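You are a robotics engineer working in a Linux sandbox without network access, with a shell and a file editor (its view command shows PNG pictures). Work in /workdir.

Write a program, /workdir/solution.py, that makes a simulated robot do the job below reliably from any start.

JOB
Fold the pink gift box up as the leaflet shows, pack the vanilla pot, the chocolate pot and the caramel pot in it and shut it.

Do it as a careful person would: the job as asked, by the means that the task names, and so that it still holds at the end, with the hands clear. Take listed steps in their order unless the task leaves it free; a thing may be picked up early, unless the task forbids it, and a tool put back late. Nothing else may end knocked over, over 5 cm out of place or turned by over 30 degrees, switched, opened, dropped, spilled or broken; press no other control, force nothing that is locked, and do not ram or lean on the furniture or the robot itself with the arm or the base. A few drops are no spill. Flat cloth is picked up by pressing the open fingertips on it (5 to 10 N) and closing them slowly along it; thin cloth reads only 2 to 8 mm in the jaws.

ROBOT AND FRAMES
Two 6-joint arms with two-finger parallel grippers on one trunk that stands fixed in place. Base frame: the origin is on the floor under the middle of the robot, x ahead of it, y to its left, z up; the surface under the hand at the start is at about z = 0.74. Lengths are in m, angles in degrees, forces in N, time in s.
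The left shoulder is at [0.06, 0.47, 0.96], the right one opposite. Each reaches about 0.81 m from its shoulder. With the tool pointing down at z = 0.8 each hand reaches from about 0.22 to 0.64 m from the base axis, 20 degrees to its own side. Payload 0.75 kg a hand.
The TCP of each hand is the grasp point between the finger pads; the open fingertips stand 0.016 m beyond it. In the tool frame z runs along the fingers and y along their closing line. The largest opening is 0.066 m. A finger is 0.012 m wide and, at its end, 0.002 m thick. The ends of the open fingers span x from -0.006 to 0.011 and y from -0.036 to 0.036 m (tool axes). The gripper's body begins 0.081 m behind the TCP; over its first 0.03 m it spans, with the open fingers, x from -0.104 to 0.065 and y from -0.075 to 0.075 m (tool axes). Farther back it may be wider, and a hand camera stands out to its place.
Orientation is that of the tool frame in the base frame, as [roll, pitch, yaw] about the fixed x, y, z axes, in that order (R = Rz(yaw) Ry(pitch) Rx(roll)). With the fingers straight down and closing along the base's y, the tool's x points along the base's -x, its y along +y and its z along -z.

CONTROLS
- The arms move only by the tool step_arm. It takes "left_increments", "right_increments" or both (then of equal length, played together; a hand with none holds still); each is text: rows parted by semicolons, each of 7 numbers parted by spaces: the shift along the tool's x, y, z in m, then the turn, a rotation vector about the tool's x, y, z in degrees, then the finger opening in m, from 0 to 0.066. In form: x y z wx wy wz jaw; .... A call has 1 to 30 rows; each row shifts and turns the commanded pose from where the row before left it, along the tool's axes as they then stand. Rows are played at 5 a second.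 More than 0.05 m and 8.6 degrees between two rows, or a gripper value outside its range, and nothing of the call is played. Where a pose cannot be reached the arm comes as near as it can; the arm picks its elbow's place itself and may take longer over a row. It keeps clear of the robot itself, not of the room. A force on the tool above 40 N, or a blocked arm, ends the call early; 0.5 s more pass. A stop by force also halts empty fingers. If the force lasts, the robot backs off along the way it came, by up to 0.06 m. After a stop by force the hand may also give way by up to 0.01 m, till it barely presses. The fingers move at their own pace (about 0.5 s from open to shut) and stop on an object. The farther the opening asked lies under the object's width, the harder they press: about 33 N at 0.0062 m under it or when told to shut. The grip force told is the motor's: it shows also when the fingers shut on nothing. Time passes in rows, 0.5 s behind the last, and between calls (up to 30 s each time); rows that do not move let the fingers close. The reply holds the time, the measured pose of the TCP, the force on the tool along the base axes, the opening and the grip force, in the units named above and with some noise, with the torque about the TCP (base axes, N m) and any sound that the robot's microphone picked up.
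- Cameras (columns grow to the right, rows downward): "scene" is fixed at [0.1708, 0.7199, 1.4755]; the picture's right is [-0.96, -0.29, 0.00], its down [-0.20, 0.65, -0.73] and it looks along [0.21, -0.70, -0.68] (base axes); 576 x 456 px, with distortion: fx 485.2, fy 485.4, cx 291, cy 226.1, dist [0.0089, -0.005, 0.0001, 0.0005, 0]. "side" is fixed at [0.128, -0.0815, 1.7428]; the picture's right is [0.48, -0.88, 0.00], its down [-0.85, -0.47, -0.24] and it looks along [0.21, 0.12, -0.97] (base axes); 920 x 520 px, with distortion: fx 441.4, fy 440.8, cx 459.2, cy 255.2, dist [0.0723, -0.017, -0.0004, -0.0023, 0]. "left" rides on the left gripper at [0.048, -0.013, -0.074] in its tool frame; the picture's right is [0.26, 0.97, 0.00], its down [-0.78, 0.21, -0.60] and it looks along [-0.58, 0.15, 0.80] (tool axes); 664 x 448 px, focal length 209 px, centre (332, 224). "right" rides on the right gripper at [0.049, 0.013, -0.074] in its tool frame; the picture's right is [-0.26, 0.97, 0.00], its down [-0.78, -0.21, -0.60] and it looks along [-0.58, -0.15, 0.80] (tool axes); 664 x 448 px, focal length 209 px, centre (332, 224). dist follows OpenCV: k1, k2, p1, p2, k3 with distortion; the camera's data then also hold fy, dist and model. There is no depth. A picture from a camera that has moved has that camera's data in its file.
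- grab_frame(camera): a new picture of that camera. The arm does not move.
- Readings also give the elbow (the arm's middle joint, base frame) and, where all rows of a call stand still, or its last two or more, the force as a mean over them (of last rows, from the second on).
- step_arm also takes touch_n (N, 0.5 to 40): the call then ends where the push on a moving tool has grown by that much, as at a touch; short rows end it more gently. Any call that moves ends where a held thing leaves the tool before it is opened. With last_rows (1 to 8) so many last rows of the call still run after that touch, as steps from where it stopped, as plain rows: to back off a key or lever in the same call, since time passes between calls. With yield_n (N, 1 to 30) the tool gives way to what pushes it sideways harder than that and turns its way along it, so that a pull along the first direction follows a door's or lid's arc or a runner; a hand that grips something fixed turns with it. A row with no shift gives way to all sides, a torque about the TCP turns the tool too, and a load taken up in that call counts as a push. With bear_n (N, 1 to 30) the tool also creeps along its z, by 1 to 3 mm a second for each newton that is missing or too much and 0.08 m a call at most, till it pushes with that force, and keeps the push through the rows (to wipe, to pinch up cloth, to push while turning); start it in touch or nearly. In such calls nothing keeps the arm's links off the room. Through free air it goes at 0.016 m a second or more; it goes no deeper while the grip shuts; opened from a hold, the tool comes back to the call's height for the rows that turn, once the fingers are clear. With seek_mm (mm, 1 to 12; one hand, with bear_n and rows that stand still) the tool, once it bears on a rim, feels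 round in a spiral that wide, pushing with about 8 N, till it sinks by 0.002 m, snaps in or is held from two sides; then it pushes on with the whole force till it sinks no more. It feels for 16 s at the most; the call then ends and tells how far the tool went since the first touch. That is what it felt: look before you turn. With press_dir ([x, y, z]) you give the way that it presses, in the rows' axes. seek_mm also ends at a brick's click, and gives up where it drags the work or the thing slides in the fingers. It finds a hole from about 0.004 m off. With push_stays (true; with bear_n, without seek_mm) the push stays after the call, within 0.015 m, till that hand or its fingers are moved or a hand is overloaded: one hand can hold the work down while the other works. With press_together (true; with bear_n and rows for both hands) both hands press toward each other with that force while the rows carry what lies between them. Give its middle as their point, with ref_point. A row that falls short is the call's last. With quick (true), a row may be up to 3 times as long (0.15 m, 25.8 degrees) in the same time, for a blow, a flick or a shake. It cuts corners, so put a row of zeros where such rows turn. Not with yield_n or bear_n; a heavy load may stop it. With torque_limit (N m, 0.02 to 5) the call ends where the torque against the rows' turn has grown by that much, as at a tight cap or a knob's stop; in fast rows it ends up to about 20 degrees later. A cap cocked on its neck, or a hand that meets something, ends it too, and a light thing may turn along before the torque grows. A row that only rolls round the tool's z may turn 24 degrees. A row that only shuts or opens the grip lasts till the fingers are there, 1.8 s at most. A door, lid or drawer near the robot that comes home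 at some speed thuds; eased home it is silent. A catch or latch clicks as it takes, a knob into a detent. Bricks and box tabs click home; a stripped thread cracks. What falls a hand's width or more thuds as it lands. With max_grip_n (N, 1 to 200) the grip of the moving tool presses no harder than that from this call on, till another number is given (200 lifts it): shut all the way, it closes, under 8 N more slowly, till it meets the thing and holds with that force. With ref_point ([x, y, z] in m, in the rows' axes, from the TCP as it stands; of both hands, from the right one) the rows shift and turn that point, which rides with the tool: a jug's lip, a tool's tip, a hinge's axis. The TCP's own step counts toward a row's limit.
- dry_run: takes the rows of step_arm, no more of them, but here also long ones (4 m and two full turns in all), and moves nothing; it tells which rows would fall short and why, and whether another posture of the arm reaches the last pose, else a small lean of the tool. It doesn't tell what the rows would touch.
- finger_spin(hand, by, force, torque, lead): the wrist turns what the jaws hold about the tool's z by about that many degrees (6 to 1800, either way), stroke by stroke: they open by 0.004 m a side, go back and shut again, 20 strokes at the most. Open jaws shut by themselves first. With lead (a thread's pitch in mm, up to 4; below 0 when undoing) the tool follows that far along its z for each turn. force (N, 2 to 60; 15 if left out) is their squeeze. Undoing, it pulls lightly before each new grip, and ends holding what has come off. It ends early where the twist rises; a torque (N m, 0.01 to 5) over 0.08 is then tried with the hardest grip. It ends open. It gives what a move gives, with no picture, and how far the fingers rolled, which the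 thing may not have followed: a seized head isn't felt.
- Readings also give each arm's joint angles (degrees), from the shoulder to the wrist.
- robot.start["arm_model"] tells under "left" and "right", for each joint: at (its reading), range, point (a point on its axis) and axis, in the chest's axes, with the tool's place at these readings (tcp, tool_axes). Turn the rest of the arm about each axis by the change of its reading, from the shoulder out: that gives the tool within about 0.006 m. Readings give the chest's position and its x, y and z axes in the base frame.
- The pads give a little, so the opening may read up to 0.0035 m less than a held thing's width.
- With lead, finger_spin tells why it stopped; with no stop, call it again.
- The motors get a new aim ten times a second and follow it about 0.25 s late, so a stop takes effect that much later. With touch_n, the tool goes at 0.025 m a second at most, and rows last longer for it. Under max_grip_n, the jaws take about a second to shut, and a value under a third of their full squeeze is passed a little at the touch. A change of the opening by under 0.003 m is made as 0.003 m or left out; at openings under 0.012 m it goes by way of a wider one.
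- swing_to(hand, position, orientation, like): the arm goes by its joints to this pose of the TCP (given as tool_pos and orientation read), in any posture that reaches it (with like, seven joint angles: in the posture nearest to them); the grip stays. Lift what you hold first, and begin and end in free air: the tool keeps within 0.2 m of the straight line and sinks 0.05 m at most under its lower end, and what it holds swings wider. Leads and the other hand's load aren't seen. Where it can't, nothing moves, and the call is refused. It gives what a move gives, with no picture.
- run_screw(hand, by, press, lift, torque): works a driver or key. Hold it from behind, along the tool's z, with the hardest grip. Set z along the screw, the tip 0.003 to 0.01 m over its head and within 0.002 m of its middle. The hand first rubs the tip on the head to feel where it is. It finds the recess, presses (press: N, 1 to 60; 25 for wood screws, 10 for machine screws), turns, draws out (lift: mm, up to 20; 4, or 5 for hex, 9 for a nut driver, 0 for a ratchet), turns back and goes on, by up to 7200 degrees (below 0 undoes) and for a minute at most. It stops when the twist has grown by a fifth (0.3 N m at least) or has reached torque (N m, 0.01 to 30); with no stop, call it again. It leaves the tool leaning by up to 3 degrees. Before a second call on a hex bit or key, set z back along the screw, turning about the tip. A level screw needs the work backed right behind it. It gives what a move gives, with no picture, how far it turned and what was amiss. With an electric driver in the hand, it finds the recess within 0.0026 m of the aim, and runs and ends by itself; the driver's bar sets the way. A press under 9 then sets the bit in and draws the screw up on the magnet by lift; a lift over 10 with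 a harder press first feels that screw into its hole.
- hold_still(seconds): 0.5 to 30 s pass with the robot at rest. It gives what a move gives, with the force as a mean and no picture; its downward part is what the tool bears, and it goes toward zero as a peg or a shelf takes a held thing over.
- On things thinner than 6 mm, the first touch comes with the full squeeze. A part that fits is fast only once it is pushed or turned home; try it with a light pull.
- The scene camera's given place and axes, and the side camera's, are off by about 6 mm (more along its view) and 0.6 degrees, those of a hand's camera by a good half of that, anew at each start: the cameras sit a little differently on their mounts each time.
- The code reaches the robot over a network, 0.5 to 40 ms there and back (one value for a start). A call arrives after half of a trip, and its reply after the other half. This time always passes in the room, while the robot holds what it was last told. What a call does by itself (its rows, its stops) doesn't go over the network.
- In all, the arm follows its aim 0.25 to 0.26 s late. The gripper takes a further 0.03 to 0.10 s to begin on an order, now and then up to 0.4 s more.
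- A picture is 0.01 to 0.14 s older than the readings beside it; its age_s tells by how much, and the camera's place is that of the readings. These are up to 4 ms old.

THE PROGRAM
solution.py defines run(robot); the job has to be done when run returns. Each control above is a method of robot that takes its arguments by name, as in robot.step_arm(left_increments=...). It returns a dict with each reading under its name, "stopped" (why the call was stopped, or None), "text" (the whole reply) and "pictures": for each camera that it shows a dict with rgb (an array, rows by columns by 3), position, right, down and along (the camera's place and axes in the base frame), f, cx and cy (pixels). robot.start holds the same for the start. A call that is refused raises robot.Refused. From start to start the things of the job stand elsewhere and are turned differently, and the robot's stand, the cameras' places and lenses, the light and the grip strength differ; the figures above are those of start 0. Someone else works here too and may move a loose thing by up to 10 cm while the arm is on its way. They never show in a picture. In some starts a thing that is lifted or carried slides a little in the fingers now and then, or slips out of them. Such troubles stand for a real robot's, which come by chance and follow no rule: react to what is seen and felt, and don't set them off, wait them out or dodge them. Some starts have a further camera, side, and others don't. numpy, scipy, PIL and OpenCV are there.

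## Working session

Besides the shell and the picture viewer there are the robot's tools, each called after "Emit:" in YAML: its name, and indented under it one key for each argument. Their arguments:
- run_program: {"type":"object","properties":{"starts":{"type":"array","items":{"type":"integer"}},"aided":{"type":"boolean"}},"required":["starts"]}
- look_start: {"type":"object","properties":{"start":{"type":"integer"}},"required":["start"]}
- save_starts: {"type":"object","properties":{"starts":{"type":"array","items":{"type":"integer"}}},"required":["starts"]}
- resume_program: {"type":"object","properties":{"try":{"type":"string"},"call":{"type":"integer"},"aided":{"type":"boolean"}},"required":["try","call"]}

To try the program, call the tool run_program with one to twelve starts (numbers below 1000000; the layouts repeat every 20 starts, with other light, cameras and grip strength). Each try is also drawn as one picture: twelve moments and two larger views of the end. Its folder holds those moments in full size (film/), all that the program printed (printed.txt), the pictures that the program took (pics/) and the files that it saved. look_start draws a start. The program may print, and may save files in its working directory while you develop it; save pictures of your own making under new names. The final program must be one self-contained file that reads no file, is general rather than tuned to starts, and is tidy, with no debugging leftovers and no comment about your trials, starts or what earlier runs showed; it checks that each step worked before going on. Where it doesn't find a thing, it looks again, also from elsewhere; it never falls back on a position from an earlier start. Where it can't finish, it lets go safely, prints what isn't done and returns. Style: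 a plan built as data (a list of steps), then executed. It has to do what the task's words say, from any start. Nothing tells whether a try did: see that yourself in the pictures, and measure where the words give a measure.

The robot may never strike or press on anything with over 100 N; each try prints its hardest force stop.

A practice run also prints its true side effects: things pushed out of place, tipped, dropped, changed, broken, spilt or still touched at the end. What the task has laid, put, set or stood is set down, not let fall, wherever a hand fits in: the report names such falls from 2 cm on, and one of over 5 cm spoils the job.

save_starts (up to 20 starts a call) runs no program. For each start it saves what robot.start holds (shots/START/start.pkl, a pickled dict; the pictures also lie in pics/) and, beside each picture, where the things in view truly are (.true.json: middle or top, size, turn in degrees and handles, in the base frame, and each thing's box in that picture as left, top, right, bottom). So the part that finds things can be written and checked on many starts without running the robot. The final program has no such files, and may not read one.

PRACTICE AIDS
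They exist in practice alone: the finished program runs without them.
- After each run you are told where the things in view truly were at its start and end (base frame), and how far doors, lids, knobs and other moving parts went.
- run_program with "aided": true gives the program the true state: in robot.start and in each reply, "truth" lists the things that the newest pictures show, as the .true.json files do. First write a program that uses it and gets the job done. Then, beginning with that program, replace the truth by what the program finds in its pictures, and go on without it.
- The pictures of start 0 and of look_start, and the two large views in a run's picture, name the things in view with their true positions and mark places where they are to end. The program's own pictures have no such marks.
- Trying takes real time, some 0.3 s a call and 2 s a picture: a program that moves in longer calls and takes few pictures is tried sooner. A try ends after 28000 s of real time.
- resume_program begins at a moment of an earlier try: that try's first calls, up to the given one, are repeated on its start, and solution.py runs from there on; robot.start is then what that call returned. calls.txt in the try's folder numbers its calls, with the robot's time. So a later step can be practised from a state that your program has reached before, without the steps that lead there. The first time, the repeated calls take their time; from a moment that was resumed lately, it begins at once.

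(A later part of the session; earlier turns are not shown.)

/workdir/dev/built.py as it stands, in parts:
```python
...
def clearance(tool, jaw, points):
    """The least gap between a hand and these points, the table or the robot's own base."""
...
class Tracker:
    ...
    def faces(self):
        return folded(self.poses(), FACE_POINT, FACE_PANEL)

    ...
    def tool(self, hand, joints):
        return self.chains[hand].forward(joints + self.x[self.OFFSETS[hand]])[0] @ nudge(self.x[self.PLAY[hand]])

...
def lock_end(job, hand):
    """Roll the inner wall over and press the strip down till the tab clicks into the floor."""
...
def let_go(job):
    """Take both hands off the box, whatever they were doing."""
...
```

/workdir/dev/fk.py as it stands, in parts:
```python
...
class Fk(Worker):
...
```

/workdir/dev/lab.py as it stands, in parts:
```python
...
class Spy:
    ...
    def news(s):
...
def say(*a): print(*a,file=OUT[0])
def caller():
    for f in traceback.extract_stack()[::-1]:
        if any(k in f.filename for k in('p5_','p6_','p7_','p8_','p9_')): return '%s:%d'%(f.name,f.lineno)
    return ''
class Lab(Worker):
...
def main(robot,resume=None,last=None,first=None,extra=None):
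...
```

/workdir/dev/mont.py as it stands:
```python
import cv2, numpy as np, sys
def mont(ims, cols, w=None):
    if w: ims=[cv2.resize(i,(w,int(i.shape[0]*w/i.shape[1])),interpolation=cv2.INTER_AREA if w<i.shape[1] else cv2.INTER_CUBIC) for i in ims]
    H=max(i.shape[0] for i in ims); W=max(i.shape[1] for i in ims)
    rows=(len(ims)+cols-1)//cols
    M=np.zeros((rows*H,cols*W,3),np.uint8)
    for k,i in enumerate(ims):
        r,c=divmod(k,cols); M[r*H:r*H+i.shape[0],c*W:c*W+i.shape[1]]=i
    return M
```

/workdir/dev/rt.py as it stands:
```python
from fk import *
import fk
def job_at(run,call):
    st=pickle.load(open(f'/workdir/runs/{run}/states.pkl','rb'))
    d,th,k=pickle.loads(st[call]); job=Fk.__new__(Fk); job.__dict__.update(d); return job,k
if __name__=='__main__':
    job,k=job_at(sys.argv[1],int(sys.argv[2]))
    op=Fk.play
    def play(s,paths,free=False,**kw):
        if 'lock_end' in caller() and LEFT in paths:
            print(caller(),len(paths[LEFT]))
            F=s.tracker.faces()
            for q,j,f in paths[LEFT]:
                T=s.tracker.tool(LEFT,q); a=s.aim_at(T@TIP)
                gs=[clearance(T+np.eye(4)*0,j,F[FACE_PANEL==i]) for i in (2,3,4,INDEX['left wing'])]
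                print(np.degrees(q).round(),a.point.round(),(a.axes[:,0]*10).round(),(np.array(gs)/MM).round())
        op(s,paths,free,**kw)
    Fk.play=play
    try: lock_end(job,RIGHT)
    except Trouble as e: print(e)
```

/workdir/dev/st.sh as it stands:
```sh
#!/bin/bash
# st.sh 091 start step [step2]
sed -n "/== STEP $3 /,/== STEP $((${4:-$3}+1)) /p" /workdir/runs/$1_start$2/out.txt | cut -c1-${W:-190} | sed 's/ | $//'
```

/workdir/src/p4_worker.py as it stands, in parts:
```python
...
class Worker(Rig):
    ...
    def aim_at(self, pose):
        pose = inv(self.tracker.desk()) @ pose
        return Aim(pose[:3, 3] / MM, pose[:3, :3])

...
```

```bash
cd /workdir/dev && cat > t1.py <<'EOF'
from rt import *
job,k=job_at('096_start29',257)
op=Fk.play; show=[0]
def play(s,paths,free=False,**kw):
    if show[0] or 'press_strip:11' in caller():
        F=s.tracker.faces()
        for h in paths:
            print(caller(),h,len(paths[h]))
            for q,j,f in paths[h][::1 if show[0] else 3]:
                T=s.tracker.tool(h,q); a=s.aim_at(T@TIP); Z=T.copy(); Z[:3,3]+=1
                gs=[clearance(Z,j,F[FACE_PANEL==i]+1) for i in (2,3,4,INDEX['left wing'],INDEX['right wing'])]
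                print(np.degrees(q).round(),a.point.round(),(a.axes[:,0]*10).round(),(np.array(gs)/MM).round())
    op(s,paths,free,**kw)
Fk.play=play
try: lock_end(job,RIGHT)
except Trouble as e: print(e)
show[0]=1
let_go(job)
EOF
python3 t1.py | head -70
```

```text
press_strip:111 right 1
[ 62.  40.  84. -19.  50.  72.] [104.   0.  38.] [  0. -10.  -3.] [ 43.  44.  36. 127.  46.]
press_strip:112 right 26
[ 63.  40.  83. -20.  51.  71.] [105.  -0.  38.] [  0. -10.  -3.] [ 44.  44.  37. 122.  46.]
[ 64.  41.  81. -24.  55.  66.] [108.  -1.  39.] [ 2. -9. -3.] [ 46.  44.  42. 107.  48.]
[ 66.  44.  78. -27.  61.  60.] [110.  -1.  41.] [ 3. -9. -3.] [46. 47. 45. 97. 47.]
[ 68.  47.  73. -30.  69.  49.] [112.   0.  45.] [ 5. -8. -2.] [45. 49. 47. 89. 43.]
[ 67.  46.  72. -30.  69.  38.] [113.   3.  49.] [ 7. -7. -1.] [41. 46. 46. 83. 35.]
[ 67.  46.  71. -30.  70.  27.] [112.   6.  53.] [ 8. -6. -1.] [35. 40. 44. 86. 26.]
[ 67.  47.  70. -30.  70.  16.] [109.   9.  55.] [ 9. -5.  0.] [28. 33. 48. 94. 18.]
[ 67.  48.  68. -30.  71.   6.] [104.  10.  56.] [ 9. -4.  1.] [19. 24. 49. 95. 14.]
[ 67.  49.  66. -30.  72.  -5.] [99. 11. 55.] [10. -2.  2.] [15. 13. 49. 87. 12.]
press_strip:114 right 5
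[ 67.  49.  66. -30.  72.  -5.] [99. 11. 53.] [10. -2.  2.] [14. 12. 47. 86. 12.]
[ 67.  50.  66. -30.  72.  -4.] [99. 11. 48.] [10. -2.  2.] [10. 11. 48. 86. 12.]
press_strip:117 right 4
[ 67.  50.  66. -30.  71.  -6.] [100.  11.  47.] [10. -2.  2.] [ 9. 11. 51. 83. 12.]
[ 67.  50.  66. -30.  71.  -6.] [100.  11.  47.] [10. -2.  2.] [ 9. 11. 51. 83. 12.]
press_strip:118 right 4
[ 67.  50.  66. -30.  71.  -6.] [100.  11.  46.] [10. -2.  2.] [ 9. 11. 51. 83. 12.]
[ 67.  50.  66. -30.  71.  -6.] [100.  11.  46.] [10. -2.  2.] [ 9. 11. 51. 83. 12.]
press_strip:118 right 5
[ 67.  50.  66. -30.  71.  -6.] [100.  11.  46.] [10. -2.  2.] [ 9. 11. 51. 83. 12.]
[ 67.  50.  66. -30.  71.  -6.] [100.  11.  46.] [10. -2.  2.] [ 9. 11. 51. 83. 12.]
press_strip:118 right 5
[ 67.  50.  66. -30.  71.  -6.] [100.  11.  46.] [10. -2.  2.] [ 9. 11. 51. 83. 12.]
[ 67.  50.  66. -30.  71.  -6.] [100.  11.  46.] [10. -2.  2.] [ 9. 11. 51. 83. 12.]
press_strip:118 right 5
[ 67.  50.  66. -30.  71.  -6.] [100.  11.  46.] [10. -2.  2.] [ 9. 11. 51. 83. 12.]
[ 67.  50.  66. -30.  71.  -6.] [100.  11.  46.] [10. -2.  2.] [ 9. 11. 51. 83. 12.]
press_strip:118 right 5
[ 67.  50.  66. -30.  71.  -6.] [100.  11.  46.] [10. -2.  2.] [ 9. 11. 51. 83. 12.]
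[ 67.  50.  66. -30.  71.  -6.] [100.  11.  46.] [10. -2.  2.] [ 9. 11. 51. 83. 12.]
press_strip:117 right 9
[ 67.  50.  66. -30.  71.  -6.] [100.  11.  46.] [10. -2.  2.] [ 9. 11. 52. 83. 12.]
[ 67.  50.  67. -30.  71.  -7.] [101.  11.  46.] [10. -1.  2.] [ 8. 11. 53. 82. 12.]
[ 67.  49.  67. -30.  71.  -8.] [101.  11.  47.] [10. -1.  2.] [ 8. 11. 53. 82. 12.]
press_strip:118 right 4
[ 67.  50.  67. -30.  71.  -8.] [101.  11.  46.] [10. -1.  2.] [ 8. 11. 53. 81. 12.]
[ 67.  50.  67. -30.  71.  -8.] [101.  11.  46.] [10. -1.  2.] [ 8. 11. 53. 81. 12.]
press_strip:118 right 5
[ 67.  50.  67. -30.  71.  -8.] [101.  11.  46.] [10. -1.  2.] [ 8. 11. 53. 81. 12.]
[ 67.  50.  67. -30.  71.  -8.] [101.  11.  46.] [10. -1.  2.] [ 8. 11. 53. 81. 12.]
press_strip:118 right 5
[ 67.  50.  67. -30.  71.  -8.] [101.  11.  46.] [10. -1.  2.] [ 8. 11. 53. 81. 12.]
[ 67.  50.  67. -30.  71.  -8.] [101.  11.  46.] [10. -1.  2.] [ 8. 11. 53. 81. 12.]
press_strip:118 right 5
[ 67.  50.  67. -30.  71.  -8.] [101.  11.  46.] [10. -1.  2.] [ 8. 11. 53. 81. 12.]
[ 67.  50.  67. -30.  71.  -8.] [101.  11.  46.] [10. -1.  2.] [ 8. 11. 53. 81. 12.]
press_strip:118 right 5
[ 67.  50.  67. -30.  71.  -8.] [101.  11.  46.] [10. -1.  2.] [ 8. 11. 53. 81. 12.]
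[ 67.  50.  67. -30.  71.  -8.] [101.  11.  46.] [10. -1.  2.] [ 8. 11. 53. 81. 12.]
press_strip:117 right 9
[ 67.  50.  67. -30.  71.  -7.] [101.  11.  46.] [10. -1.  2.] [ 9. 11. 53. 82. 12.]
[ 67.  50.  66. -30.  71.  -6.] [99. 11. 46.] [10. -2.  2.] [ 9. 11. 50. 84. 12.]
[ 67.  50.  66. -30.  71.  -4.] [99. 11. 47.] [10. -2.  2.] [ 9. 11. 49. 85. 12.]
press_strip:118 right 4
[ 67.  50.  66. -30.  71.  -4.] [99. 11. 46.] [10. -2.  2.] [ 9. 11. 49. 85. 12.]
[ 67.  50.  66. -30.  71.  -4.] [99. 11. 46.] [10. -2.  2.] [ 9. 11. 49. 85. 12.]
press_strip:118 right 5
[ 67.  50.  66. -30.  71.  -4.] [99. 11. 46.] [10. -2.  2.] [ 9. 11. 49. 85. 12.]
[ 67.  50.  66. -30.  71.  -4.] [99. 11. 46.] [10. -2.  2.] [ 9. 11. 49. 85. 12.]
press_strip:118 right 5
[ 67.  50.  66. -30.  71.  -4.] [99. 11. 46.] [10. -2.  2.] [ 9. 11. 49. 85. 12.]
[ 67.  50.  66. -30.  71.  -4.] [99. 11. 46.] [10. -2.  2.] [ 9. 11. 49. 85. 12.]
press_strip:118 right 5
[ 67.  50.  66. -30.  71.  -4.] [99. 11. 46.] [10. -2.  2.] [ 9. 11. 49. 85. 12.]
[ 67.  50.  66. -30.  71.  -4.] [99. 11. 46.] [10. -2.  2.] [ 9. 11. 49. 85. 12.]
press_strip:118 right 5
[ 67.  50.  66. -30.  71.  -4.] [99. 11. 46.] [10. -2.  2.] [ 9. 11. 49. 85. 12.]Exception ignored on flushing sys.stdout:
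BrokenPipeError: [Errno 32] Broken pipe
```

```bash
cd /workdir && for f in runs/09[1-6]_*/out.txt; do grep -H -E "\| .*\bL=-(4[5-9]|[5-9][0-9])" $f | grep -v -E "crease_back|fold_tuck" | cut -c1-170; done | head -20
```

```text
runs/096_start29/out.txt:294 let_go:43 l -325,-39,161 e-1.1,2.5,0.8 j65.4/0 | B=85 L=-71
runs/096_start29/out.txt:408 pack_pot:158 l -323,-37,161 e3.2,0.5,2.1 j65.7/0 | L=-68
runs/096_start29/out.txt:447 carry_pot:119 r -2,1,80 e1.0,-0.9,2.7 j47.7/25 | box 348,69,755 -90 t16 cho 411,62,817 t1 L=-73 van 356,129,776 t16
runs/096_start29/out.txt:449 carry_pot:120 r -2,1,60 e-0.9,1.9,1.6 j47.7/25 | box 363,70,774 -91 t41 B=85 cho 414,60,796 t1 F=91 L=-59 van 400,129,773 t41
runs/096_start29/out.txt:517 hover_over:83 r -61,27,69 e2.3,2.9,-10.3 j65.7/0 q3=22 | box 386,72,743 -86 t3 cho 414,62,765 t3 L=-67 van 409,133,765 t3
```

```bash
cd /workdir/dev && python3 t1.py | sed -n '/not clicked/,$p' | head -40; cd ..; grep -n -E "L=" runs/096_start29/out.txt | cut -c1-200 | head -20
```

```text
the tab has not clicked
let_go:43 left 8
[ 36.  29. 115.  21.  35.  15.] [-140.   -0.    2.] [ -0. -10.   1.] [ 25.  26.  49.   1. 170.]
[ 36.  29. 115.  21.  35.  15.] [-140.   -0.    2.] [ -0. -10.   1.] [ 25.  26.  49.   1. 170.]
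[ 36.  29. 115.  21.  35.  15.] [-140.   -0.    2.] [ -0. -10.   1.] [ 25.  26.  49.   1. 170.]
[ 36.  29. 115.  21.  35.  15.] [-140.   -0.    2.] [ -0. -10.   1.] [ 25.  26.  49.   1. 170.]
[ 35.  27. 115.  20.  36.  16.] [-142.    1.   11.] [ -0. -10.   1.] [ 29.  30.  49.   2. 170.]
[ 35.  24. 115.  19.  39.  17.] [-146.    2.   31.] [ -0. -10.   1.] [ 37.  38.  49.  11. 170.]
[ 34.  21. 115.  18.  42.  18.] [-150.    3.   50.] [ -0. -10.   1.] [ 44.  46.  49.  28. 170.]
[ 33.  18. 115.  17.  45.  19.] [-155.    4.   70.] [ -0. -10.   1.] [ 52.  54.  51.  43. 170.]
   let_go:43 8 l gap=-2
let_go:43 left 10
[ 33.  18. 115.  17.  45.  19.] [-155.    4.   70.] [ -0. -10.   1.] [ 52.  54.  51.  43. 170.]
[ 31.  14. 117.  16.  47.  17.] [-177.    5.   85.] [ -0. -10.   0.] [ 58.  60.  70.  50. 190.]
[ 28.  11. 119.  15.  49.  15.] [-200.    4.   99.] [ -0. -10.   0.] [ 76.  72.  78.  60. 209.]
[ 25.   7. 121.  14.  50.  13.] [-222.    1.  112.] [ -0. -10.   0.] [101.  80.  87.  72. 230.]
[ 22.   3. 123.  13.  52.  11.] [-244.   -3.  124.] [ -0. -10.   0.] [125.  91.  93.  86. 250.]
[ 19.  -0. 125.  12.  54.   9.] [-266.  -10.  135.] [ -0. -10.   0.] [149. 110. 107. 100. 271.]
[ 16.  -4. 127.  11.  56.   7.] [-286.  -18.  144.] [  0. -10.   0.] [172. 128. 120. 114. 291.]
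[ 14.  -8. 130.  10.  58.   5.] [-306.  -28.  153.] [  0. -10.   0.] [194. 146. 138. 124. 311.]
[ 11. -12. 132.   9.  60.   3.] [-325.  -39.  161.] [  0. -10.  -0.] [208. 160. 155. 133. 331.]
[ 11. -12. 132.   9.  60.   3.] [-325.  -39.  161.] [  0. -10.  -0.] [208. 160. 155. 133. 331.]
let_go:43 right 6
[ 67.  48.  65. -30.  74.  -6.] [99. 11. 71.] [10. -2.  2.] [28. 19. 53. 90. 20.]
[ 67.  48.  65. -30.  74.  -6.] [99. 11. 71.] [10. -2.  2.] [28. 19. 53. 90. 20.]
[ 68.  47.  65. -29.  75.  -6.] [96.  7. 80.] [10. -2.  2.] [36. 25. 53. 90. 27.]
[ 69.  46.  63. -29.  78.  -7.] [91. -1. 97.] [10. -2.  2.] [53. 39. 63. 90. 42.]
[ 70.  45.  61. -28.  81.  -7.] [ 86. -10. 115.] [10. -2.  2.] [69. 52. 73. 92. 58.]
[ 71.  44.  59. -28.  84.  -8.] [ 81. -18. 132.] [10. -2.  2.] [ 86.  65.  85. 106.  72.]
   let_go:43 6 r gap=-2
let_go:43 right 17
[ 71.  44.  59. -28.  84.  -8.] [ 81. -18. 132.] [10. -2.  2.] [ 86.  65.  85. 106.  72.]
[ 69.  42.  62. -26.  82.  -4.] [ 90. -16. 135.] [10. -3.  1.] [ 88.  64.  82. 110.  68.]
[ 68.  40.  65. -23.  81.  -1.] [ 99. -14. 138.] [ 9. -3.  1.] [ 90.  66.  80. 117.  65.]
[ 66.  37.  68. -21.  79.   3.] [108. -13. 141.] [ 9. -4.  1.] [ 92.  76.  80. 125.  65.]
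[ 65.  35.  71. -19.  78.   6.] [118. -13. 145.] [ 9. -5.  0.] [ 94.  84.  82. 131.  66.]
[ 63.  33.  74. -17.  77.  10.] [127. -13. 148.] [ 8. -6.  0.] [ 97.  92.  88. 135.  68.]
[ 62.  30.  76. -14.  75.  13.] [136. -14. 151.] [ 8. -6. -0.] [100.  99.  96. 137.  77.]
[ 61.  28.  79. -12.  74.  16.] [146. -15. 154.] [ 7. -7. -0.] [103. 107.  98. 139.  86.]
[ 59.  26.  82. -10.  72.  20.] [155. -16. 158.] [ 6. -8. -1.] [109. 112. 101. 139.  95.]
97:106 raise_back:153 l -62,166,30 e-6.7,2.7,-1.0 j60.3/1 | B=5 lw=32 L=2
98:107 raise_back:154 l -72,22,115 e-3.5,1.4,0.6 j60.0/1 | B=86 lw=19 L=7
103:113 crease_back:169 l -153,147,94 e-0.3,1.2,-0.7 j60.0/0 | L=1
107:117 crease_back:173 l -84,105,53 e-0.1,0.9,1.0 j0.9/25 | B=42 lw=7 L=3
109:119 crease_back:175 r 101,-24,66 e-1.5,-0.5,3.2 j15.9/0 | L=-74
111:121 crease_back:176 l -84,4,48 e0.9,-0.3,6.6 j0.9/25 | B=146 lbe=-9 L=-61
112:123 crease_back:178 l -84,73,70 e0.3,-1.9,2.5 j0.9/25 | box 350,179,741 -93 t0 B=85 lbe=-1 L=-41
268:294 let_go:43 l -325,-39,161 e-1.1,2.5,0.8 j65.4/0 | B=85 L=-71
371:408 pack_pot:158 l -323,-37,161 e3.2,0.5,2.1 j65.7/0 | L=-68
402:447 carry_pot:119 r -2,1,80 e1.0,-0.9,2.7 j47.7/25 | box 348,69,755 -90 t16 cho 411,62,817 t1 L=-73 van 356,129,776 t16
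404:449 carry_pot:120 r -2,1,60 e-0.9,1.9,1.6 j47.7/25 | box 363,70,774 -91 t41 B=85 cho 414,60,796 t1 F=91 L=-59 van 400,129,773 t41
450:517 hover_over:83 r -61,27,69 e2.3,2.9,-10.3 j65.7/0 q3=22 | box 386,72,743 -86 t3 cho 414,62,765 t3 L=-67 van 409,133,765 t3
```

View /workdir/runs/096_start29/film/03_607s.png

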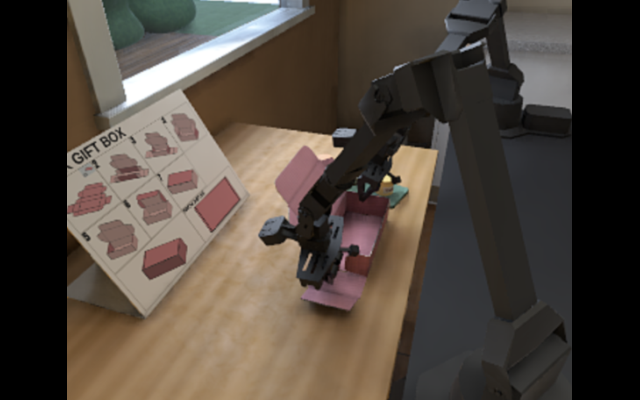

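```bash
cd /workdir && sed -n '264,296p' runs/096_start29/calls.txt | tr '\n' ';'; echo; grep -c . runs/096_start29/calls.txt; sed -n '1,3p' runs/096_start29/calls.txt; cat runs/096_start29/printed.txt | tail -12
```

```text
264 590.2 s step_arm;265 592.0 s step_arm;266 593.8 s step_arm;267 595.8 s step_arm;268 602.7 s step_arm;269 603.4 s step_arm;270 604.8 s step_arm;271 606.6 s step_arm;272 607.3 s step_arm;273 613.3 s step_arm;274 614.9 s step_arm;275 616.3 s step_arm;276 617.6 s step_arm;277 619.2 s step_arm;278 620.8 s step_arm;279 622.1 s step_arm;280 623.5 s step_arm;281 625.4 s step_arm;282 626.8 s step_arm;283 628.4 s step_arm;284 630.0 s step_arm;285 631.3 s step_arm;286 633.3 s step_arm;287 634.6 s step_arm;288 636.2 s step_arm;289 637.7 s step_arm;290 639.6 s step_arm;291 640.9 s step_arm;292 643.1 s step_arm;293 645.3 s step_arm;294 647.9 s step_arm;295 649.7 s step_arm;296 653.7 s step_arm;
617
1 0.8 s swing_to
2 1.6 s swing_to
3 1.6 s grab_frame
  lock the right end wall: the tab has not clicked
  pack the chocolate pot: a pot is not seen standing in its place
  pack the caramel pot: a pot is not seen standing in its place
  fold the lid's wings: the left hand missed the card
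  fold the lid's wings: the left hand missed the card
  fold the lid's wings: the left hand missed the card
  fold the lid's wings: the left hand missed the card
```

```bash
cd /workdir && cat > solution.py <<'EOF'
import sys; sys.path.insert(0,'/workdir/dev')
import lab,cv2
def run(robot):
    op=lab.Lab.play
    def play(s,paths,free=False,**kw):
        op(s,paths,free,**kw)
        c=lab.caller()
        if c.startswith(('let_go','lock_end','press_strip:11')):
            n=s.robot.n
            if not c.startswith('press_strip:118'):
                r=s.robot.grab_frame(camera='side'); cv2.imwrite('side_%d.png'%n,r['pictures']['side']['rgb'][...,::-1]); lab.say('   side',s.robot.news())
    lab.Lab.play=play
    def extra(job):
        try: lab.lock_end(job,'right')
        except lab.Trouble as e: lab.say('TROUBLE',e)
        lab.P.let_go(job)
    lab.main(robot,resume=('096_start29',257),extra=extra)
EOF
```

```text
(no output)
```

Emit:
resume_program:
  try: "096_start29"
  call: 257
  aided: true

```text
start 29: the program ran to its end; ended at 633 s after 41 calls; force stops 0; side effects: none; picture: runs/097_start29/film.png
truly, at the start (base frame, m): pink gift box middle [0.357, 0.144, 0.741], turned -98.0 degrees; vanilla pot middle [0.311, -0.142, 0.771], turned -118.0 degrees; pink gift box inside top [0.361, 0.143, 0.742], turned -98.0 degrees; chocolate pot middle [0.397, -0.166, 0.771], turned -106.0 degrees; caramel pot middle [0.484, -0.19, 0.771], turned -94.0 degrees; pink gift box front wall middle [0.279, 0.156, 0.741], turned to 0.0 degrees (shut 90.0, open 0.0); pink gift box right outer wall middle [0.337, 0.011, 0.741], turned to -0.0 degrees (shut 90.0, open 0.0); pink gift box right front ear middle [0.262, 0.031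, 0.741], turned to -0.0 degrees (shut 90.0, open 0.0); pink gift box back wall middle [0.435, 0.132, 0.741], turned to -0.0 degrees (shut 90.0, open 0.0); pink gift box right wall top middle [0.332, -0.019, 0.741], turned to -0.0 degrees (shut 90.0, open 0.0); pink gift box right back ear middle [0.415, 0.008, 0.741], turned to 0.0 degrees (shut 90.0, open 0.0); pink gift box right inner wall middle [0.328, -0.048, 0.741], turned to -0.0 degrees (shut 90.0, open 0.0); pot board middle [0.397, -0.166, 0.745], turned -106.0 degrees; pink gift box lid middle [0.512, 0.121, 0.741], turned to -0.0 degrees (shut 90.0, open 0.0); pink gift box left outer wall middle [0.376, 0.276, 0.741], turned to -0.0 degrees (shut 90.0, open 0.0); pink gift box left front ear middle [0.299, 0.28, 0.741], turned to -0.0 degrees (shut 90.0, open 0.0)
truly, at the end (base frame, m): pink gift box middle [0.333, 0.071, 0.741], turned -93.0 degrees; vanilla pot middle [0.311, -0.142, 0.771], turned -118.0 degrees; pink gift box inside top [0.337, 0.07, 0.742], turned -93.0 degrees; chocolate pot middle [0.397, -0.166, 0.771], turned -106.0 degrees; caramel pot middle [0.484, -0.19, 0.771], turned -94.0 degrees; pink gift box right lid wing middle [0.413, -0.052, 0.834], turned to 0.1 degrees (shut 90.0, open 0.0); pink gift box right wall top middle [0.328, -0.033, 0.797], turned to 90.7 degrees (shut 90.0, open 0.0); pink gift box right outer wall middle [0.328, -0.035, 0.769], turned to 89.5 degrees (shut 90.0, open 0.0); pink gift box right inner wall middle [0.328, -0.03, 0.77], turned to 88.5 degrees (shut 90.0, open 0.0); pink gift box right front ear middle [0.298, -0.031, 0.768], turned to 89.4 degrees (shut 90.0, open 0.0); pot board middle [0.397, -0.166, 0.745], turned -106.0 degrees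; pink gift box right back ear middle [0.356, -0.034, 0.767], turned to 89.4 degrees (shut 90.0, open 0.0); pink gift box left inner wall middle [0.344, 0.262, 0.752], turned to 23.1 degrees (shut 90.0, open 0.0); pink gift box left wall top middle [0.343, 0.235, 0.741], turned to 1.3 degrees (shut 90.0, open 0.0); pink gift box left lid wing middle [0.422, 0.183, 0.838], turned to 16.2 degrees (shut 90.0, open 0.0); pink gift box lid middle [0.419, 0.066, 0.833], turned to -44.2 degrees (shut 90.0, open 0.0)
truly, parts that move: pink gift box front wall turns from 90 (shut) to 0 (open) degrees: 0 at the start, 0 to 149.4 on the way, 88.1 at the end; pink gift box right outer wall turns from 90 (shut) to 0 (open) degrees: -0 at the start, -0.2 to 90.5 on the way, 89.5 at the end; pink gift box right front ear turns from 90 (shut) to 0 (open) degrees: -0 at the start, -27.7 to 155.7 on the way, 89.4 at the end; pink gift box back wall turns from 90 (shut) to 0 (open) degrees: -0 at the start, -0 to 146.5 on the way, 90.2 at the end; pink gift box right wall top turns from 90 (shut) to 0 (open) degrees: -0 at the start, -0.5 to 91.8 on the way, 90.7 at the end; pink gift box right back ear turns from 90 (shut) to 0 (open) degrees: 0 at the start, -1.3 to 145.6 on the way, 89.4 at the end; pink gift box right inner wall turns from 90 (shut) to 0 (open) degrees: -0 at the start, -0 to 137.4 on the way, 88.5 at the end; pink gift box lid turns from 90 (shut) to 0 (open) degrees: -0 at the start, -73.8 to 6.8 on the way, -44.2 at the end
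```

```bash
cd /workdir && cut -c1-170 runs/097_start29/out.txt | sed -n '10,60p'; cd runs/097_start29; ls side_*; python3 - <<'EOF'
import sys,glob,cv2
sys.path.insert(0,'/workdir/dev')
from mont import mont
fs=sorted(glob.glob('side_*.png'))
ims=[]
for f in fs[3:12]:
    i=cv2.imread(f); i=cv2.resize(i[130:370,280:640],None,fx=2,fy=2); cv2.putText(i,f,(5,20),0,.6,(0,255,0),2); ims.append(i)
cv2.imwrite('/workdir/dev/t.png',mont(ims,3,600))
EOF
```

```text
267 roll_over:93 r 104,-0,38 e0.2,0.8,1.0 j6.9/13 | box 343,65,742 -91 t0 ri=131 rt=42
269 lock_end:133 l -101,-2,78 e1.6,2.1,-0.1 j17.1/0 | lbe=87 ri=127 rt=52
   side 
272 lock_end:133 l -140,0,102 e1.2,2.8,3.4 j0.0/20 | 
   side 
274 lock_end:133 l -140,-0,16 e-0.0,0.9,2.0 j0.0/20 | 
   side 
276 lock_end:133 l -140,-0,2 e-1.0,0.9,0.2 j0.0/20 F-1,-3,17 | box 341,66,741 -90 t0
   side 
278 press_strip:111 r 104,0,38 e0.1,0.4,0.4 j5.1/25 F3,-3,1 | 
   side 
280 press_strip:112 r 99,11,55 e0.5,-0.6,-1.0 j58.5/0 F0,-0,-0 | box 337,65,744 -92 t2 lo=2
   side 
282 press_strip:114 r 99,11,48 e0.4,-0.9,-2.5 j59.4/3 F2,-2,11 | box 337,65,741 -92 t0 lo=-0
   side rt=54
284 press_strip:117 r 100,11,47 e-1.1,-1.2,-3.5 j59.4/3 F-6,3,9 | ri=96 rt=84
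   side 
286 TEXT ['heard: click']
286 press_strip:118 r 100,11,46 e-0.9,-1.7,-3.2 j60.0/4 F2,-0,16 | ri=89 rt=92
287 press_strip:119 r 99,9,68 e-0.2,-0.3,0.5 j58.5/0 | 
   side 
289 lock_end:144 r 82,-21,129 e0.4,-3.0,0.7 j66.0/0 | lw=15
   side 
292 look lock_end:144 r 138/173 s 189/191 err 1,-1,0.3 | 
293 let_go:43 l -156,9,70 e-3.5,0.2,-1.1 j15.9/0 | box 333,71,741 -93 t0
   side 
295 let_go:43 l -325,-37,161 e-1.3,3.0,1.9 j66.0/0 | B=90 L=-44
   side 
297 let_go:43 r 214,-21,181 e0.5,0.6,-0.9 j66.0/0 | 
   side 
side_258.png
side_269.png
side_272.png
side_274.png
side_276.png
side_278.png
side_280.png
side_282.png
side_284.png
side_287.png
side_289.png
side_293.png
side_295.png
side_297.png
```

View /workdir/dev/t.png

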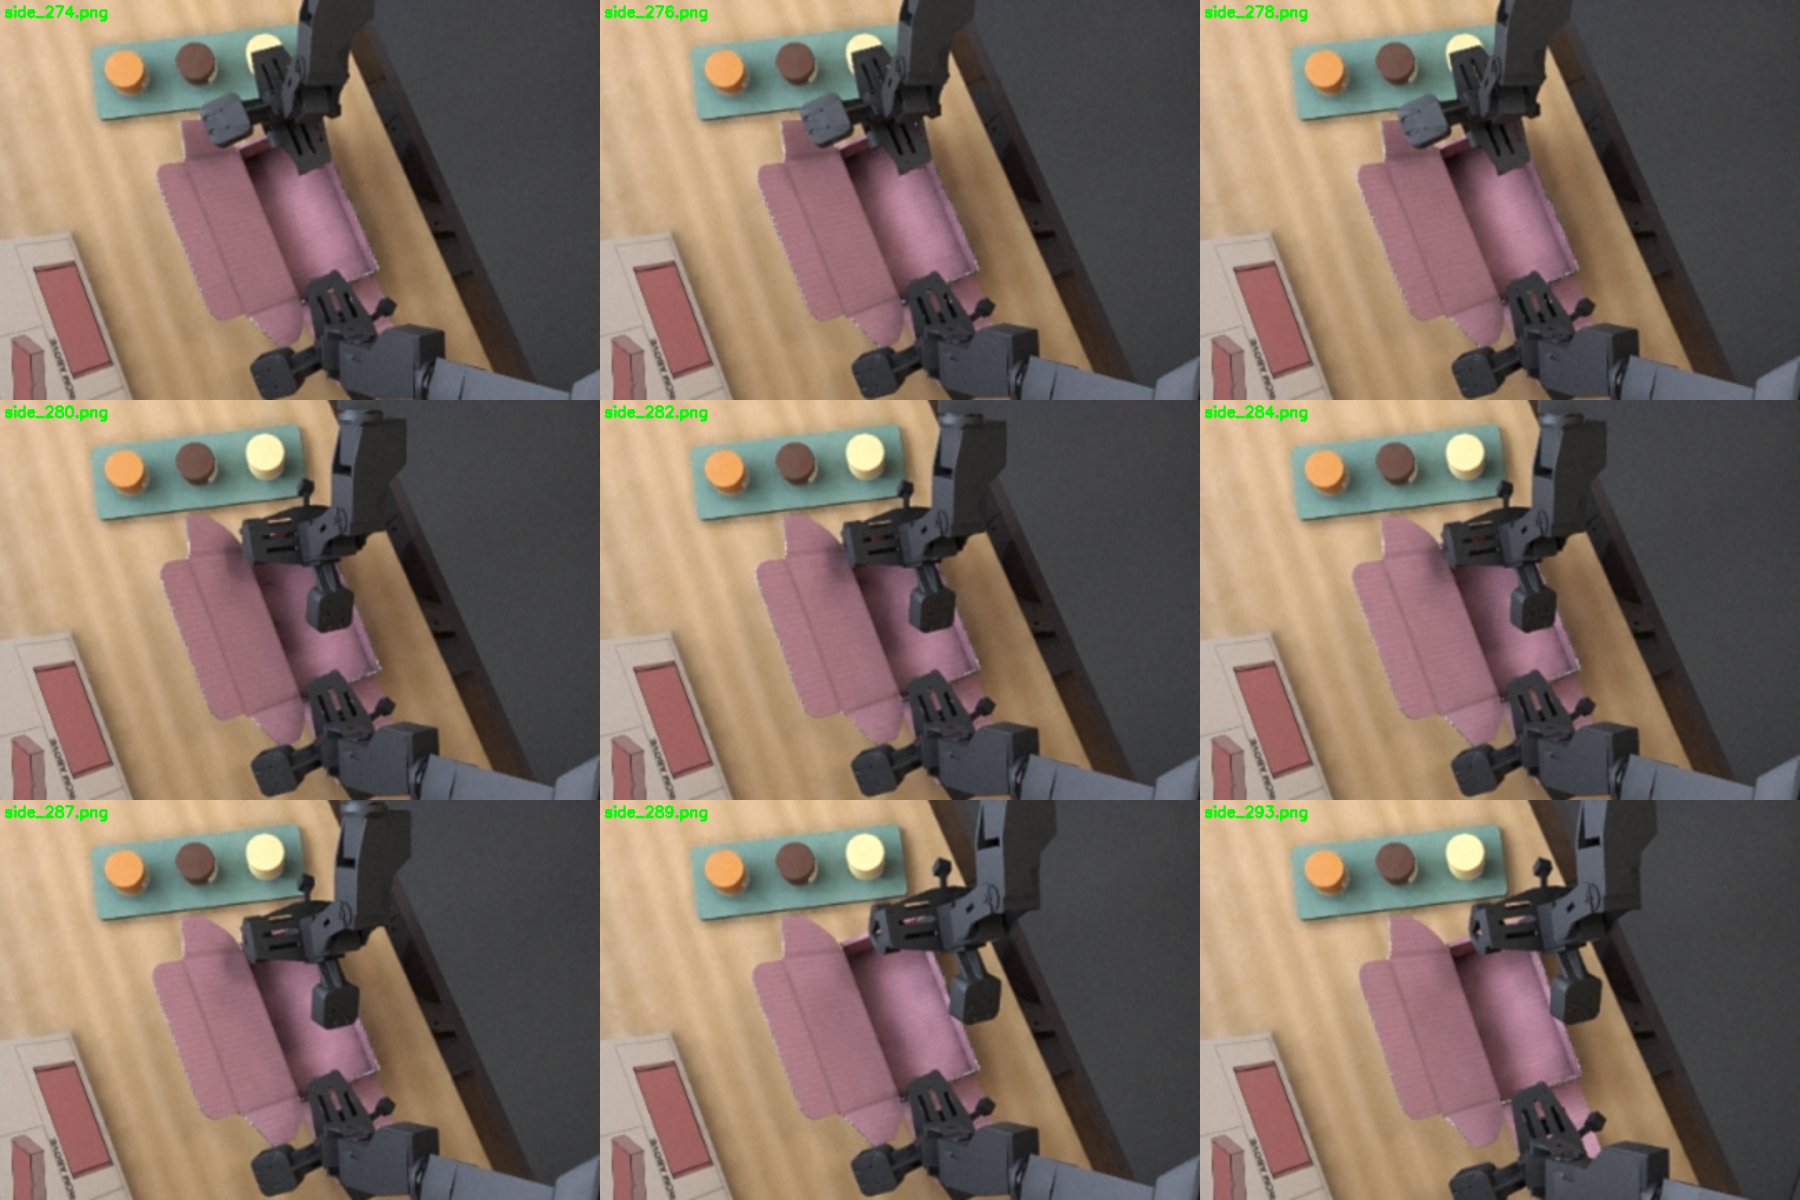

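```bash
cd /workdir && cat > dev/t2.py <<'EOF'
import re,glob
for f in sorted(glob.glob('/workdir/runs/09[346]_*/out.txt')):
    box=None; out=[]; step=None; rec={}
    for l in open(f):
        m=re.match(r'== STEP (\d+)',l)
        if m: step=int(m[1])
        m=re.search(r'box (-?\d+),(-?\d+),(\d+) (-?\d+) t(\d+)',l)
        if m: box=tuple(int(m[i]) for i in (1,2,4))
        if step in(16,18) and box:
            r=rec.setdefault(step,{})
            if '== STEP' in l: r['a']=box
            for k,t in(('roll_over:93','b'),('lock_end:133','c'),('press_strip:112','d'),('press_strip:11[4-8]','e')):
                if re.search(k,l) and 'done' not in r: r[t]=box
            if 'press_strip:118' in l and 'done' not in r: r['n']=r.get('n',0)+1
            if 'press_strip:119' in l: r['done']=1
            if l.startswith('>>'): r['fail']=1
    s=f.split('/')[3]
    for st,r in rec.items():
        if 'd' in r: s+='  | %d: '%st+' '.join('%+3d,%+3d,%+d'%tuple(r[t][i]-r['a'][i] for i in range(3)) for t in 'bcd' if t in r)+' n%d'%r.get('n',0)+(' FAIL' if 'fail' in r else '')
    print(s)
EOF
python3 dev/t2.py
```

```text
093_start4
094_start10
094_start11
094_start12
094_start13
094_start14
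094_start15
094_start16
094_start17
094_start18
094_start19
094_start8
094_start9
096_start22  | 16:  +5, +2,+2  +9, +1,+1  +5, -1,-1 n3  | 18:  +0, +0,+0  +2, +0,+0  +4, +3,-1 n1
096_start23  | 16:  +0, +0,+0  -3, -1,+1  -6, -2,+0 n4  | 18:  +0, +0,+0  +2, +1,+0  +2, +3,+0 n4
096_start24  | 16:  +0, -1,+0  +0, -1,+0  -4, -2,-2 n5  | 18:  +0, +0,+0  +0, +2,+0  +1, +4,-1 n1
096_start25  | 16:  +0, +1,-1  -1, +1,+0  -5, -2,-2 n5  | 18:  +2, +1,+0  +0, +2,+0  +1, +3,+0 n3
096_start26  | 16:  -2, +0,-1  -4, -1,+0  -7, -2,-2 n5  | 18:  +1, +0,+0  +1, +2,+0  +2, +2,-1 n1
096_start27  | 16:  -3, -1,-1  -3, +0,-1  -6, -3,-2 n4  | 18:  +0, +0,+0  +1, +2,+0  +4, +2,-1 n2
096_start28  | 16:  -2, +0,-1  -2, +0,-1  -6, -2,-1 n3  | 18:  +1, +1,+0  +1, +3,+0  +5, +6,-2 n14 FAIL
096_start29  | 16:  -7, -1,-2 -11, -3,-1 -13, -4,-1 n14 FAIL  | 18:  +0, +0,+0  +2, +1,+0  +2, +2,+0 n4
096_start30  | 16:  +2, +1,+0  +2, -1,+0  -2, -3,-2 n1  | 18:  +0, +0,+0  +1, +2,+0  +1, +3,+0 n1
096_start31  | 16:  -1, +0,-1  -1, -1,-1  -6, -2,-3 n5  | 18:  +0, +0,+0  +0, +2,+0  +0, +4,+0 n4
096_start32  | 16:  -1, -1,-1  -3, -2,+0  -6, -3,-1 n4  | 18:  +0, +0,+0  +2, +2,+0  +3, +4,-1 n4
096_start33  | 16:  -2, +0,+0  -2, +0,+0  -6, -2,-1 n5  | 18:  +0, +0,+0  +2, +2,+0  +2, +2,+0 n4
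```

```bash
cd /workdir && W=190 dev/st.sh 096 23 20 | head -34; echo; W=190 dev/st.sh 096 28 20 | head -24; echo; W=190 dev/st.sh 096 22 21 | head -16
```

```text
== STEP 20 pack the vanilla pot @ 311 14:34
312 pack_pot:158 l -323,-40,160 e1.6,0.2,0.8 j66.0/0
313 hover_over:83 r 127,-9,124 e0.1,-0.9,-0.1 j16.0/0 | box 337,65,741 -92 t0
314 hover_over:83 r 249,-18,107 e0.0,0.9,1.4 j66.0/0
315 look sight_pots:49 r 243/246 err 4,1,0.1 ri 88(84)
316 hover_over:83 r 248,-6,77 e1.5,-0.0,-2.0 j66.0/0
317 look sight_pots:49 r 257/266 err 4,0,-0.1 ri 88(84)
318 grip_pot:97 r 248,-6,62 e-0.3,-2.6,-2.3 j66.0/0
319 grip_pot:98 r 248,-6,37 e-1.0,1.0,0.7 j66.0/0
320 grip_pot:98 r 248,-6,37 e0.9,1.0,-0.7 j66.0/0
321 grip_pot:101 r 248,-6,37 e-0.5,-0.4,0.9 j47.8/23
322 carry_pot:110 r 248,-6,98 e-1.1,-1.9,-0.1 j47.8/23 | van 321,-186,832 t0
323 carry_pot:111 r -63,1,98 e0.9,-4.6,2.4 j47.8/23 | van 339,122,835 t0
324 look carry_pot:113 r 29/31 err 1,1,0.2
325 carry_pot:119 r -63,1,80 e-5.4,-1.9,7.5 j47.8/23 | van 338,129,822 t2
326 carry_pot:119 r -63,1,80 e-2.1,-2.2,3.5 j47.8/24 | van 338,126,818 t1
327 carry_pot:120 r -63,1,60 e4.9,-4.8,-9.6 j47.8/23 | van 335,119,785 t1
328 carry_pot:110 r -58,-4,98 e3.5,-0.6,-1.3 j47.8/23 | van 335,115,832 t2
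329 carry_pot:111 r 248,-6,98 e0.6,2.3,0.5 j47.8/23 | van 322,-187,833 t0
330 look carry_pot:113 r 157/162 err 3,1,0.2 ri 88(84)
331 carry_pot:119 r 248,-6,89 e-1.0,-2.6,-1.5 j47.8/23 | van 320,-185,821 t0
332 carry_pot:119 r 248,-6,89 e1.2,-0.1,-1.6 j47.8/23 | van 323,-187,821 t0
333 carry_pot:120 r 248,-6,69 e0.9,1.5,-0.5 j47.8/23 | van 324,-187,802 t0
334 carry_pot:121 r 248,-6,47 e0.8,-0.4,-0.9 j47.8/23 | van 322,-187,780 t1
335 carry_pot:122 r 248,-6,35 e-0.6,-0.9,2.9 j47.8/23 F5,-5,18 | van 321,-185,771 t0
336 carry_pot:125 r 247,-7,38 e-1.5,-1.3,1.9 j56.0/0
337 carry_pot:126 r 247,-7,123 e-1.5,0.4,2.1 j56.0/0
>>   pack the vanilla pot: something is in the right hand's way
338 let_go:43 r 217,-23,180 e-1.0,0.4,0.1 j66.0/0
341 look carry_out:59 l 78/82 r 117/121 s 104/128 err 2,3,0.4 L -37(-39) lw 14(14) ri 88(84)
342 hover_over:83 r 250,-6,107 e-1.0,0.4,0.4 j66.0/0
343 look sight_pots:49 r 251/258 err 3,2,0.1 ri 88(84)
344 hover_over:83 r 247,-6,77 e-0.0,1.0,0.1 j66.0/0
345 look sight_pots:49 r 252/262 err 3,1,0.1 ri 88(84)

== STEP 20 pack the vanilla pot @ 364 18:10
365 pack_pot:158 l -327,-33,160 e0.2,0.2,0.1 j65.9/0
366 hover_over:83 r 232,-39,107 e-1.0,-0.2,-1.1 j65.7/0
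367 look sight_pots:49 r 196/198 err 3,-2,-0.3
368 hover_over:83 r 227,-36,77 e1.7,0.2,1.6 j65.7/0
369 look sight_pots:49 r 194/195 err 3,-3,-0.4
370 grip_pot:97 r 227,-35,62 e2.0,-0.4,0.1 j65.7/0
371 grip_pot:98 r 227,-35,37 e0.7,1.1,-3.7 j65.7/0
372 grip_pot:98 r 227,-35,37 e-0.2,-0.9,-0.0 j65.7/0
373 grip_pot:101 r 227,-35,37 e-0.1,0.4,1.2 j48.2/25
374 carry_pot:110 r 227,-35,98 e0.9,-1.5,-0.3 j48.2/25 | van 301,-170,832 t0
375 carry_pot:111 r -63,1,98 e1.8,-5.0,-2.5 j48.2/25 | van 337,119,829 t0
376 look carry_pot:113 r 19/19 err 2,-2,-0.7
377 carry_pot:119 r -63,1,80 e0.8,-1.6,0.2 j48.2/25 | van 340,121,814 t0
378 carry_pot:119 r -63,1,80 e0.6,-1.6,-0.8 j48.2/26
379 carry_pot:120 r -63,1,60 e3.3,-3.1,-7.8 j48.2/25 | van 338,118,786 t1
380 carry_pot:110 r -59,-2,98 e1.5,0.1,-0.7 j48.2/26 | van 339,117,831 t1
381 carry_pot:111 r 227,-35,98 e-1.1,0.0,1.7 j48.2/26 | van 301,-166,834 t1
382 look carry_pot:113 r 118/118 err 2,-3,-0.8
383 carry_pot:119 r 227,-35,89 e1.3,-0.0,-2.1 j48.2/26 | van 300,-169,821 t1
384 carry_pot:119 r 227,-35,89 e-1.4,0.3,0.5 j48.2/25
385 carry_pot:120 r 227,-35,69 e1.5,-1.0,-2.1 j48.2/26 | van 299,-170,800 t1
386 carry_pot:121 r 227,-35,47 e2.1,-0.1,-0.6 j48.2/25 | van 299,-170,780 t0
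387 carry_pot:122 r 227,-35,35 e-2.0,0.0,2.9 j48.2/25 F7,-2,15 | van 299,-166,771 t0

== STEP 21 pack the chocolate pot @ 335 14:58
336 hover_over:83 r 233,63,107 e-1.9,2.5,2.5 j65.8/0
337 look sight_pots:49 r 206/211 err -0,-1,-0.1 lt 92(86)
338 hover_over:83 r 230,62,77 e-0.1,1.7,1.5 j65.8/0
339 look sight_pots:49 r 213/217 err -0,-2,-0.0 lt 92(86)
340 grip_pot:97 r 230,62,62 e-0.3,-0.8,0.4 j65.8/0
341 grip_pot:98 r 230,62,37 e-0.5,-1.4,-0.6 j65.8/0
342 grip_pot:98 r 230,62,37 e-1.6,2.1,0.8 j65.8/0
343 grip_pot:101 r 230,62,37 e-0.0,0.6,-0.4 j47.4/24
344 carry_pot:110 r 230,62,98 e0.8,0.5,-0.2 j47.4/24 | cho 395,-168,832 t0
345 TEXT ['stopped in row 6 (right hand): the held thing left the tool; the commanded pose is now the measured one']
347 carry_pot:111 r -2,1,98 e185.6,-0.6,0.8 j31.5/0 | cho 292,-189,774 t89
>>   pack the chocolate pot: stopped in row 6 (right hand): the held thing left the tool; the commanded pose is now the measured one
348 let_go:43 r 204,1,165 e-0.5,0.4,1.9 j47.5/0
349 let_go:43 r 220,-25,181 e-0.7,1.2,2.8 j66.0/0
352 look carry_out:59 l 79/82 r 110/117 s 70/70 err -1,1,-0.2 L -39(-40) lt 92(86) lw 12(16)
```

```bash
cd /workdir && for f in runs/09[46]_*/out.txt; do echo -n "$(echo $f | cut -d/ -f2): "; grep -E "carry_pot:1(19|20|21|22) |carry_pot:113" $f | awk '{ if ($2=="look") {printf "| "} else {printf "%s ", $5} }' | cut -c1-230; echo; done | grep -v ": $" | tail -12; grep -h -B3 -A3 "left the tool" runs/094_*/out.txt | grep -B3 -A3 "pack the" | cut -c1-200 | head -20
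```

```text
096_start28: | e0.8,-1.6,0.2 e0.6,-1.6,-0.8 e3.3,-3.1,-7.8 | e1.3,-0.0,-2.1 e-1.4,0.3,0.5 e1.5,-1.0,-2.1 e2.1,-0.1,-0.6 e-2.0,0.0,2.9 | e-0.3,-1.6,-2.8 e1.2,-1.3,-4.2 e2.2,1.1,-1.1 e2.3,-0.8,-2.7 e-0.8,-0.4,1.4 | e0.8,-1.1,-0.7 e-0.9,0.3,-0.1 

096_start29: | e0.2,0.1,0.7 e1.0,0.0,-0.6 e1.4,0.3,0.3 e-0.4,0.1,3.7 | e1.0,-0.9,2.7 e-0.0,0.2,2.0 e-0.9,1.9,1.6 e2.0,1.7,-6.2 e-0.2,-0.1,2.7 | e0.4,1.7,-0.2 e0.9,-0.0,0.6 e0.5,-0.1,1.3 e-0.2,0.6,0.6 e-0.1,-0.1,2.1 

096_start30: | e-1.3,-0.6,0.1 e-1.2,0.5,-0.2 e3.3,-1.3,-6.0 e2.4,0.2,-2.0 e-1.5,-0.7,2.1 | e1.1,-1.2,-1.9 e-0.8,-0.1,-0.8 e0.4,0.5,0.3 e0.6,0.8,-0.8 e1.3,0.6,2.1 | e0.3,-0.5,-1.1 e1.1,-1.0,-4.5 e0.3,-1.0,1.8 e0.9,-0.3,-0.0 e-0.2,1.1,1.5 

096_start31: | e0.0,0.5,0.5 e1.1,0.1,-3.5 e0.8,-0.8,-4.1 e-1.7,0.4,2.4 | e2.6,0.8,-2.5 e-0.0,0.6,0.4 e1.2,-2.4,-1.4 e-1.0,0.8,0.9 e-0.2,0.8,0.3 | e-1.9,2.3,0.2 e3.4,-1.8,-5.2 e0.4,-0.4,0.7 e0.7,-0.5,0.7 e0.4,0.4,0.1 

096_start32: | e-0.6,1.0,1.9 e1.3,-1.1,-4.4 e0.1,0.7,-0.8 e0.7,1.4,0.6 e-1.1,-0.1,1.7 | e1.0,1.4,-1.3 e0.1,0.1,-0.9 e-0.5,-1.1,-0.7 e0.4,-0.3,-0.9 e-1.5,1.1,2.0 | e1.5,1.4,-1.8 e0.0,0.7,-0.1 e-0.1,-0.7,-0.1 e0.0,-0.2,0.4 e-0.1,0.5,2.3 

096_start33: | e-0.5,-1.6,0.7 e0.3,-0.2,-1.5 e-0.9,0.6,2.0 e0.5,1.1,0.6 e0.2,1.3,4.0 | e-0.2,2.6,3.6 e-0.6,0.7,0.2 e0.3,-0.2,1.7 e0.7,-0.5,-0.4 e-0.0,-0.4,1.2 | e0.4,-0.4,-1.8 e-0.1,0.1,-2.3 e0.0,0.0,0.9 e1.1,-0.5,0.8 e0.2,0.0,1.9 

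355 pick_pot:100 r 264,154,37 e-0.8,0.7,0.4 j47.9/23 | 
356 TEXT ['stopped in row 6 (right hand): the held thing left the tool; the commanded pose is now the measured one']
358 pick_pot:103 r 264,154,109 e-1.7,3.0,-13.2 j30.0/0 | 
>>   pack the caramel pot: stopped in row 6 (right hand): the held thing left the tool; the commanded pose is now the measured one
359 let_go:45 r 272,157,165 e-1.6,1.8,1.9 j46.0/0 | 
360 let_go:45 r 219,-15,180 e-1.0,2.1,2.0 j66.0/0 | 
363 look carry_out:61 l 70/76 r 82/87 s 99/102 err -1,2,-0.5 L -40(-39) lw 18(17) ri 88(84) | 
```

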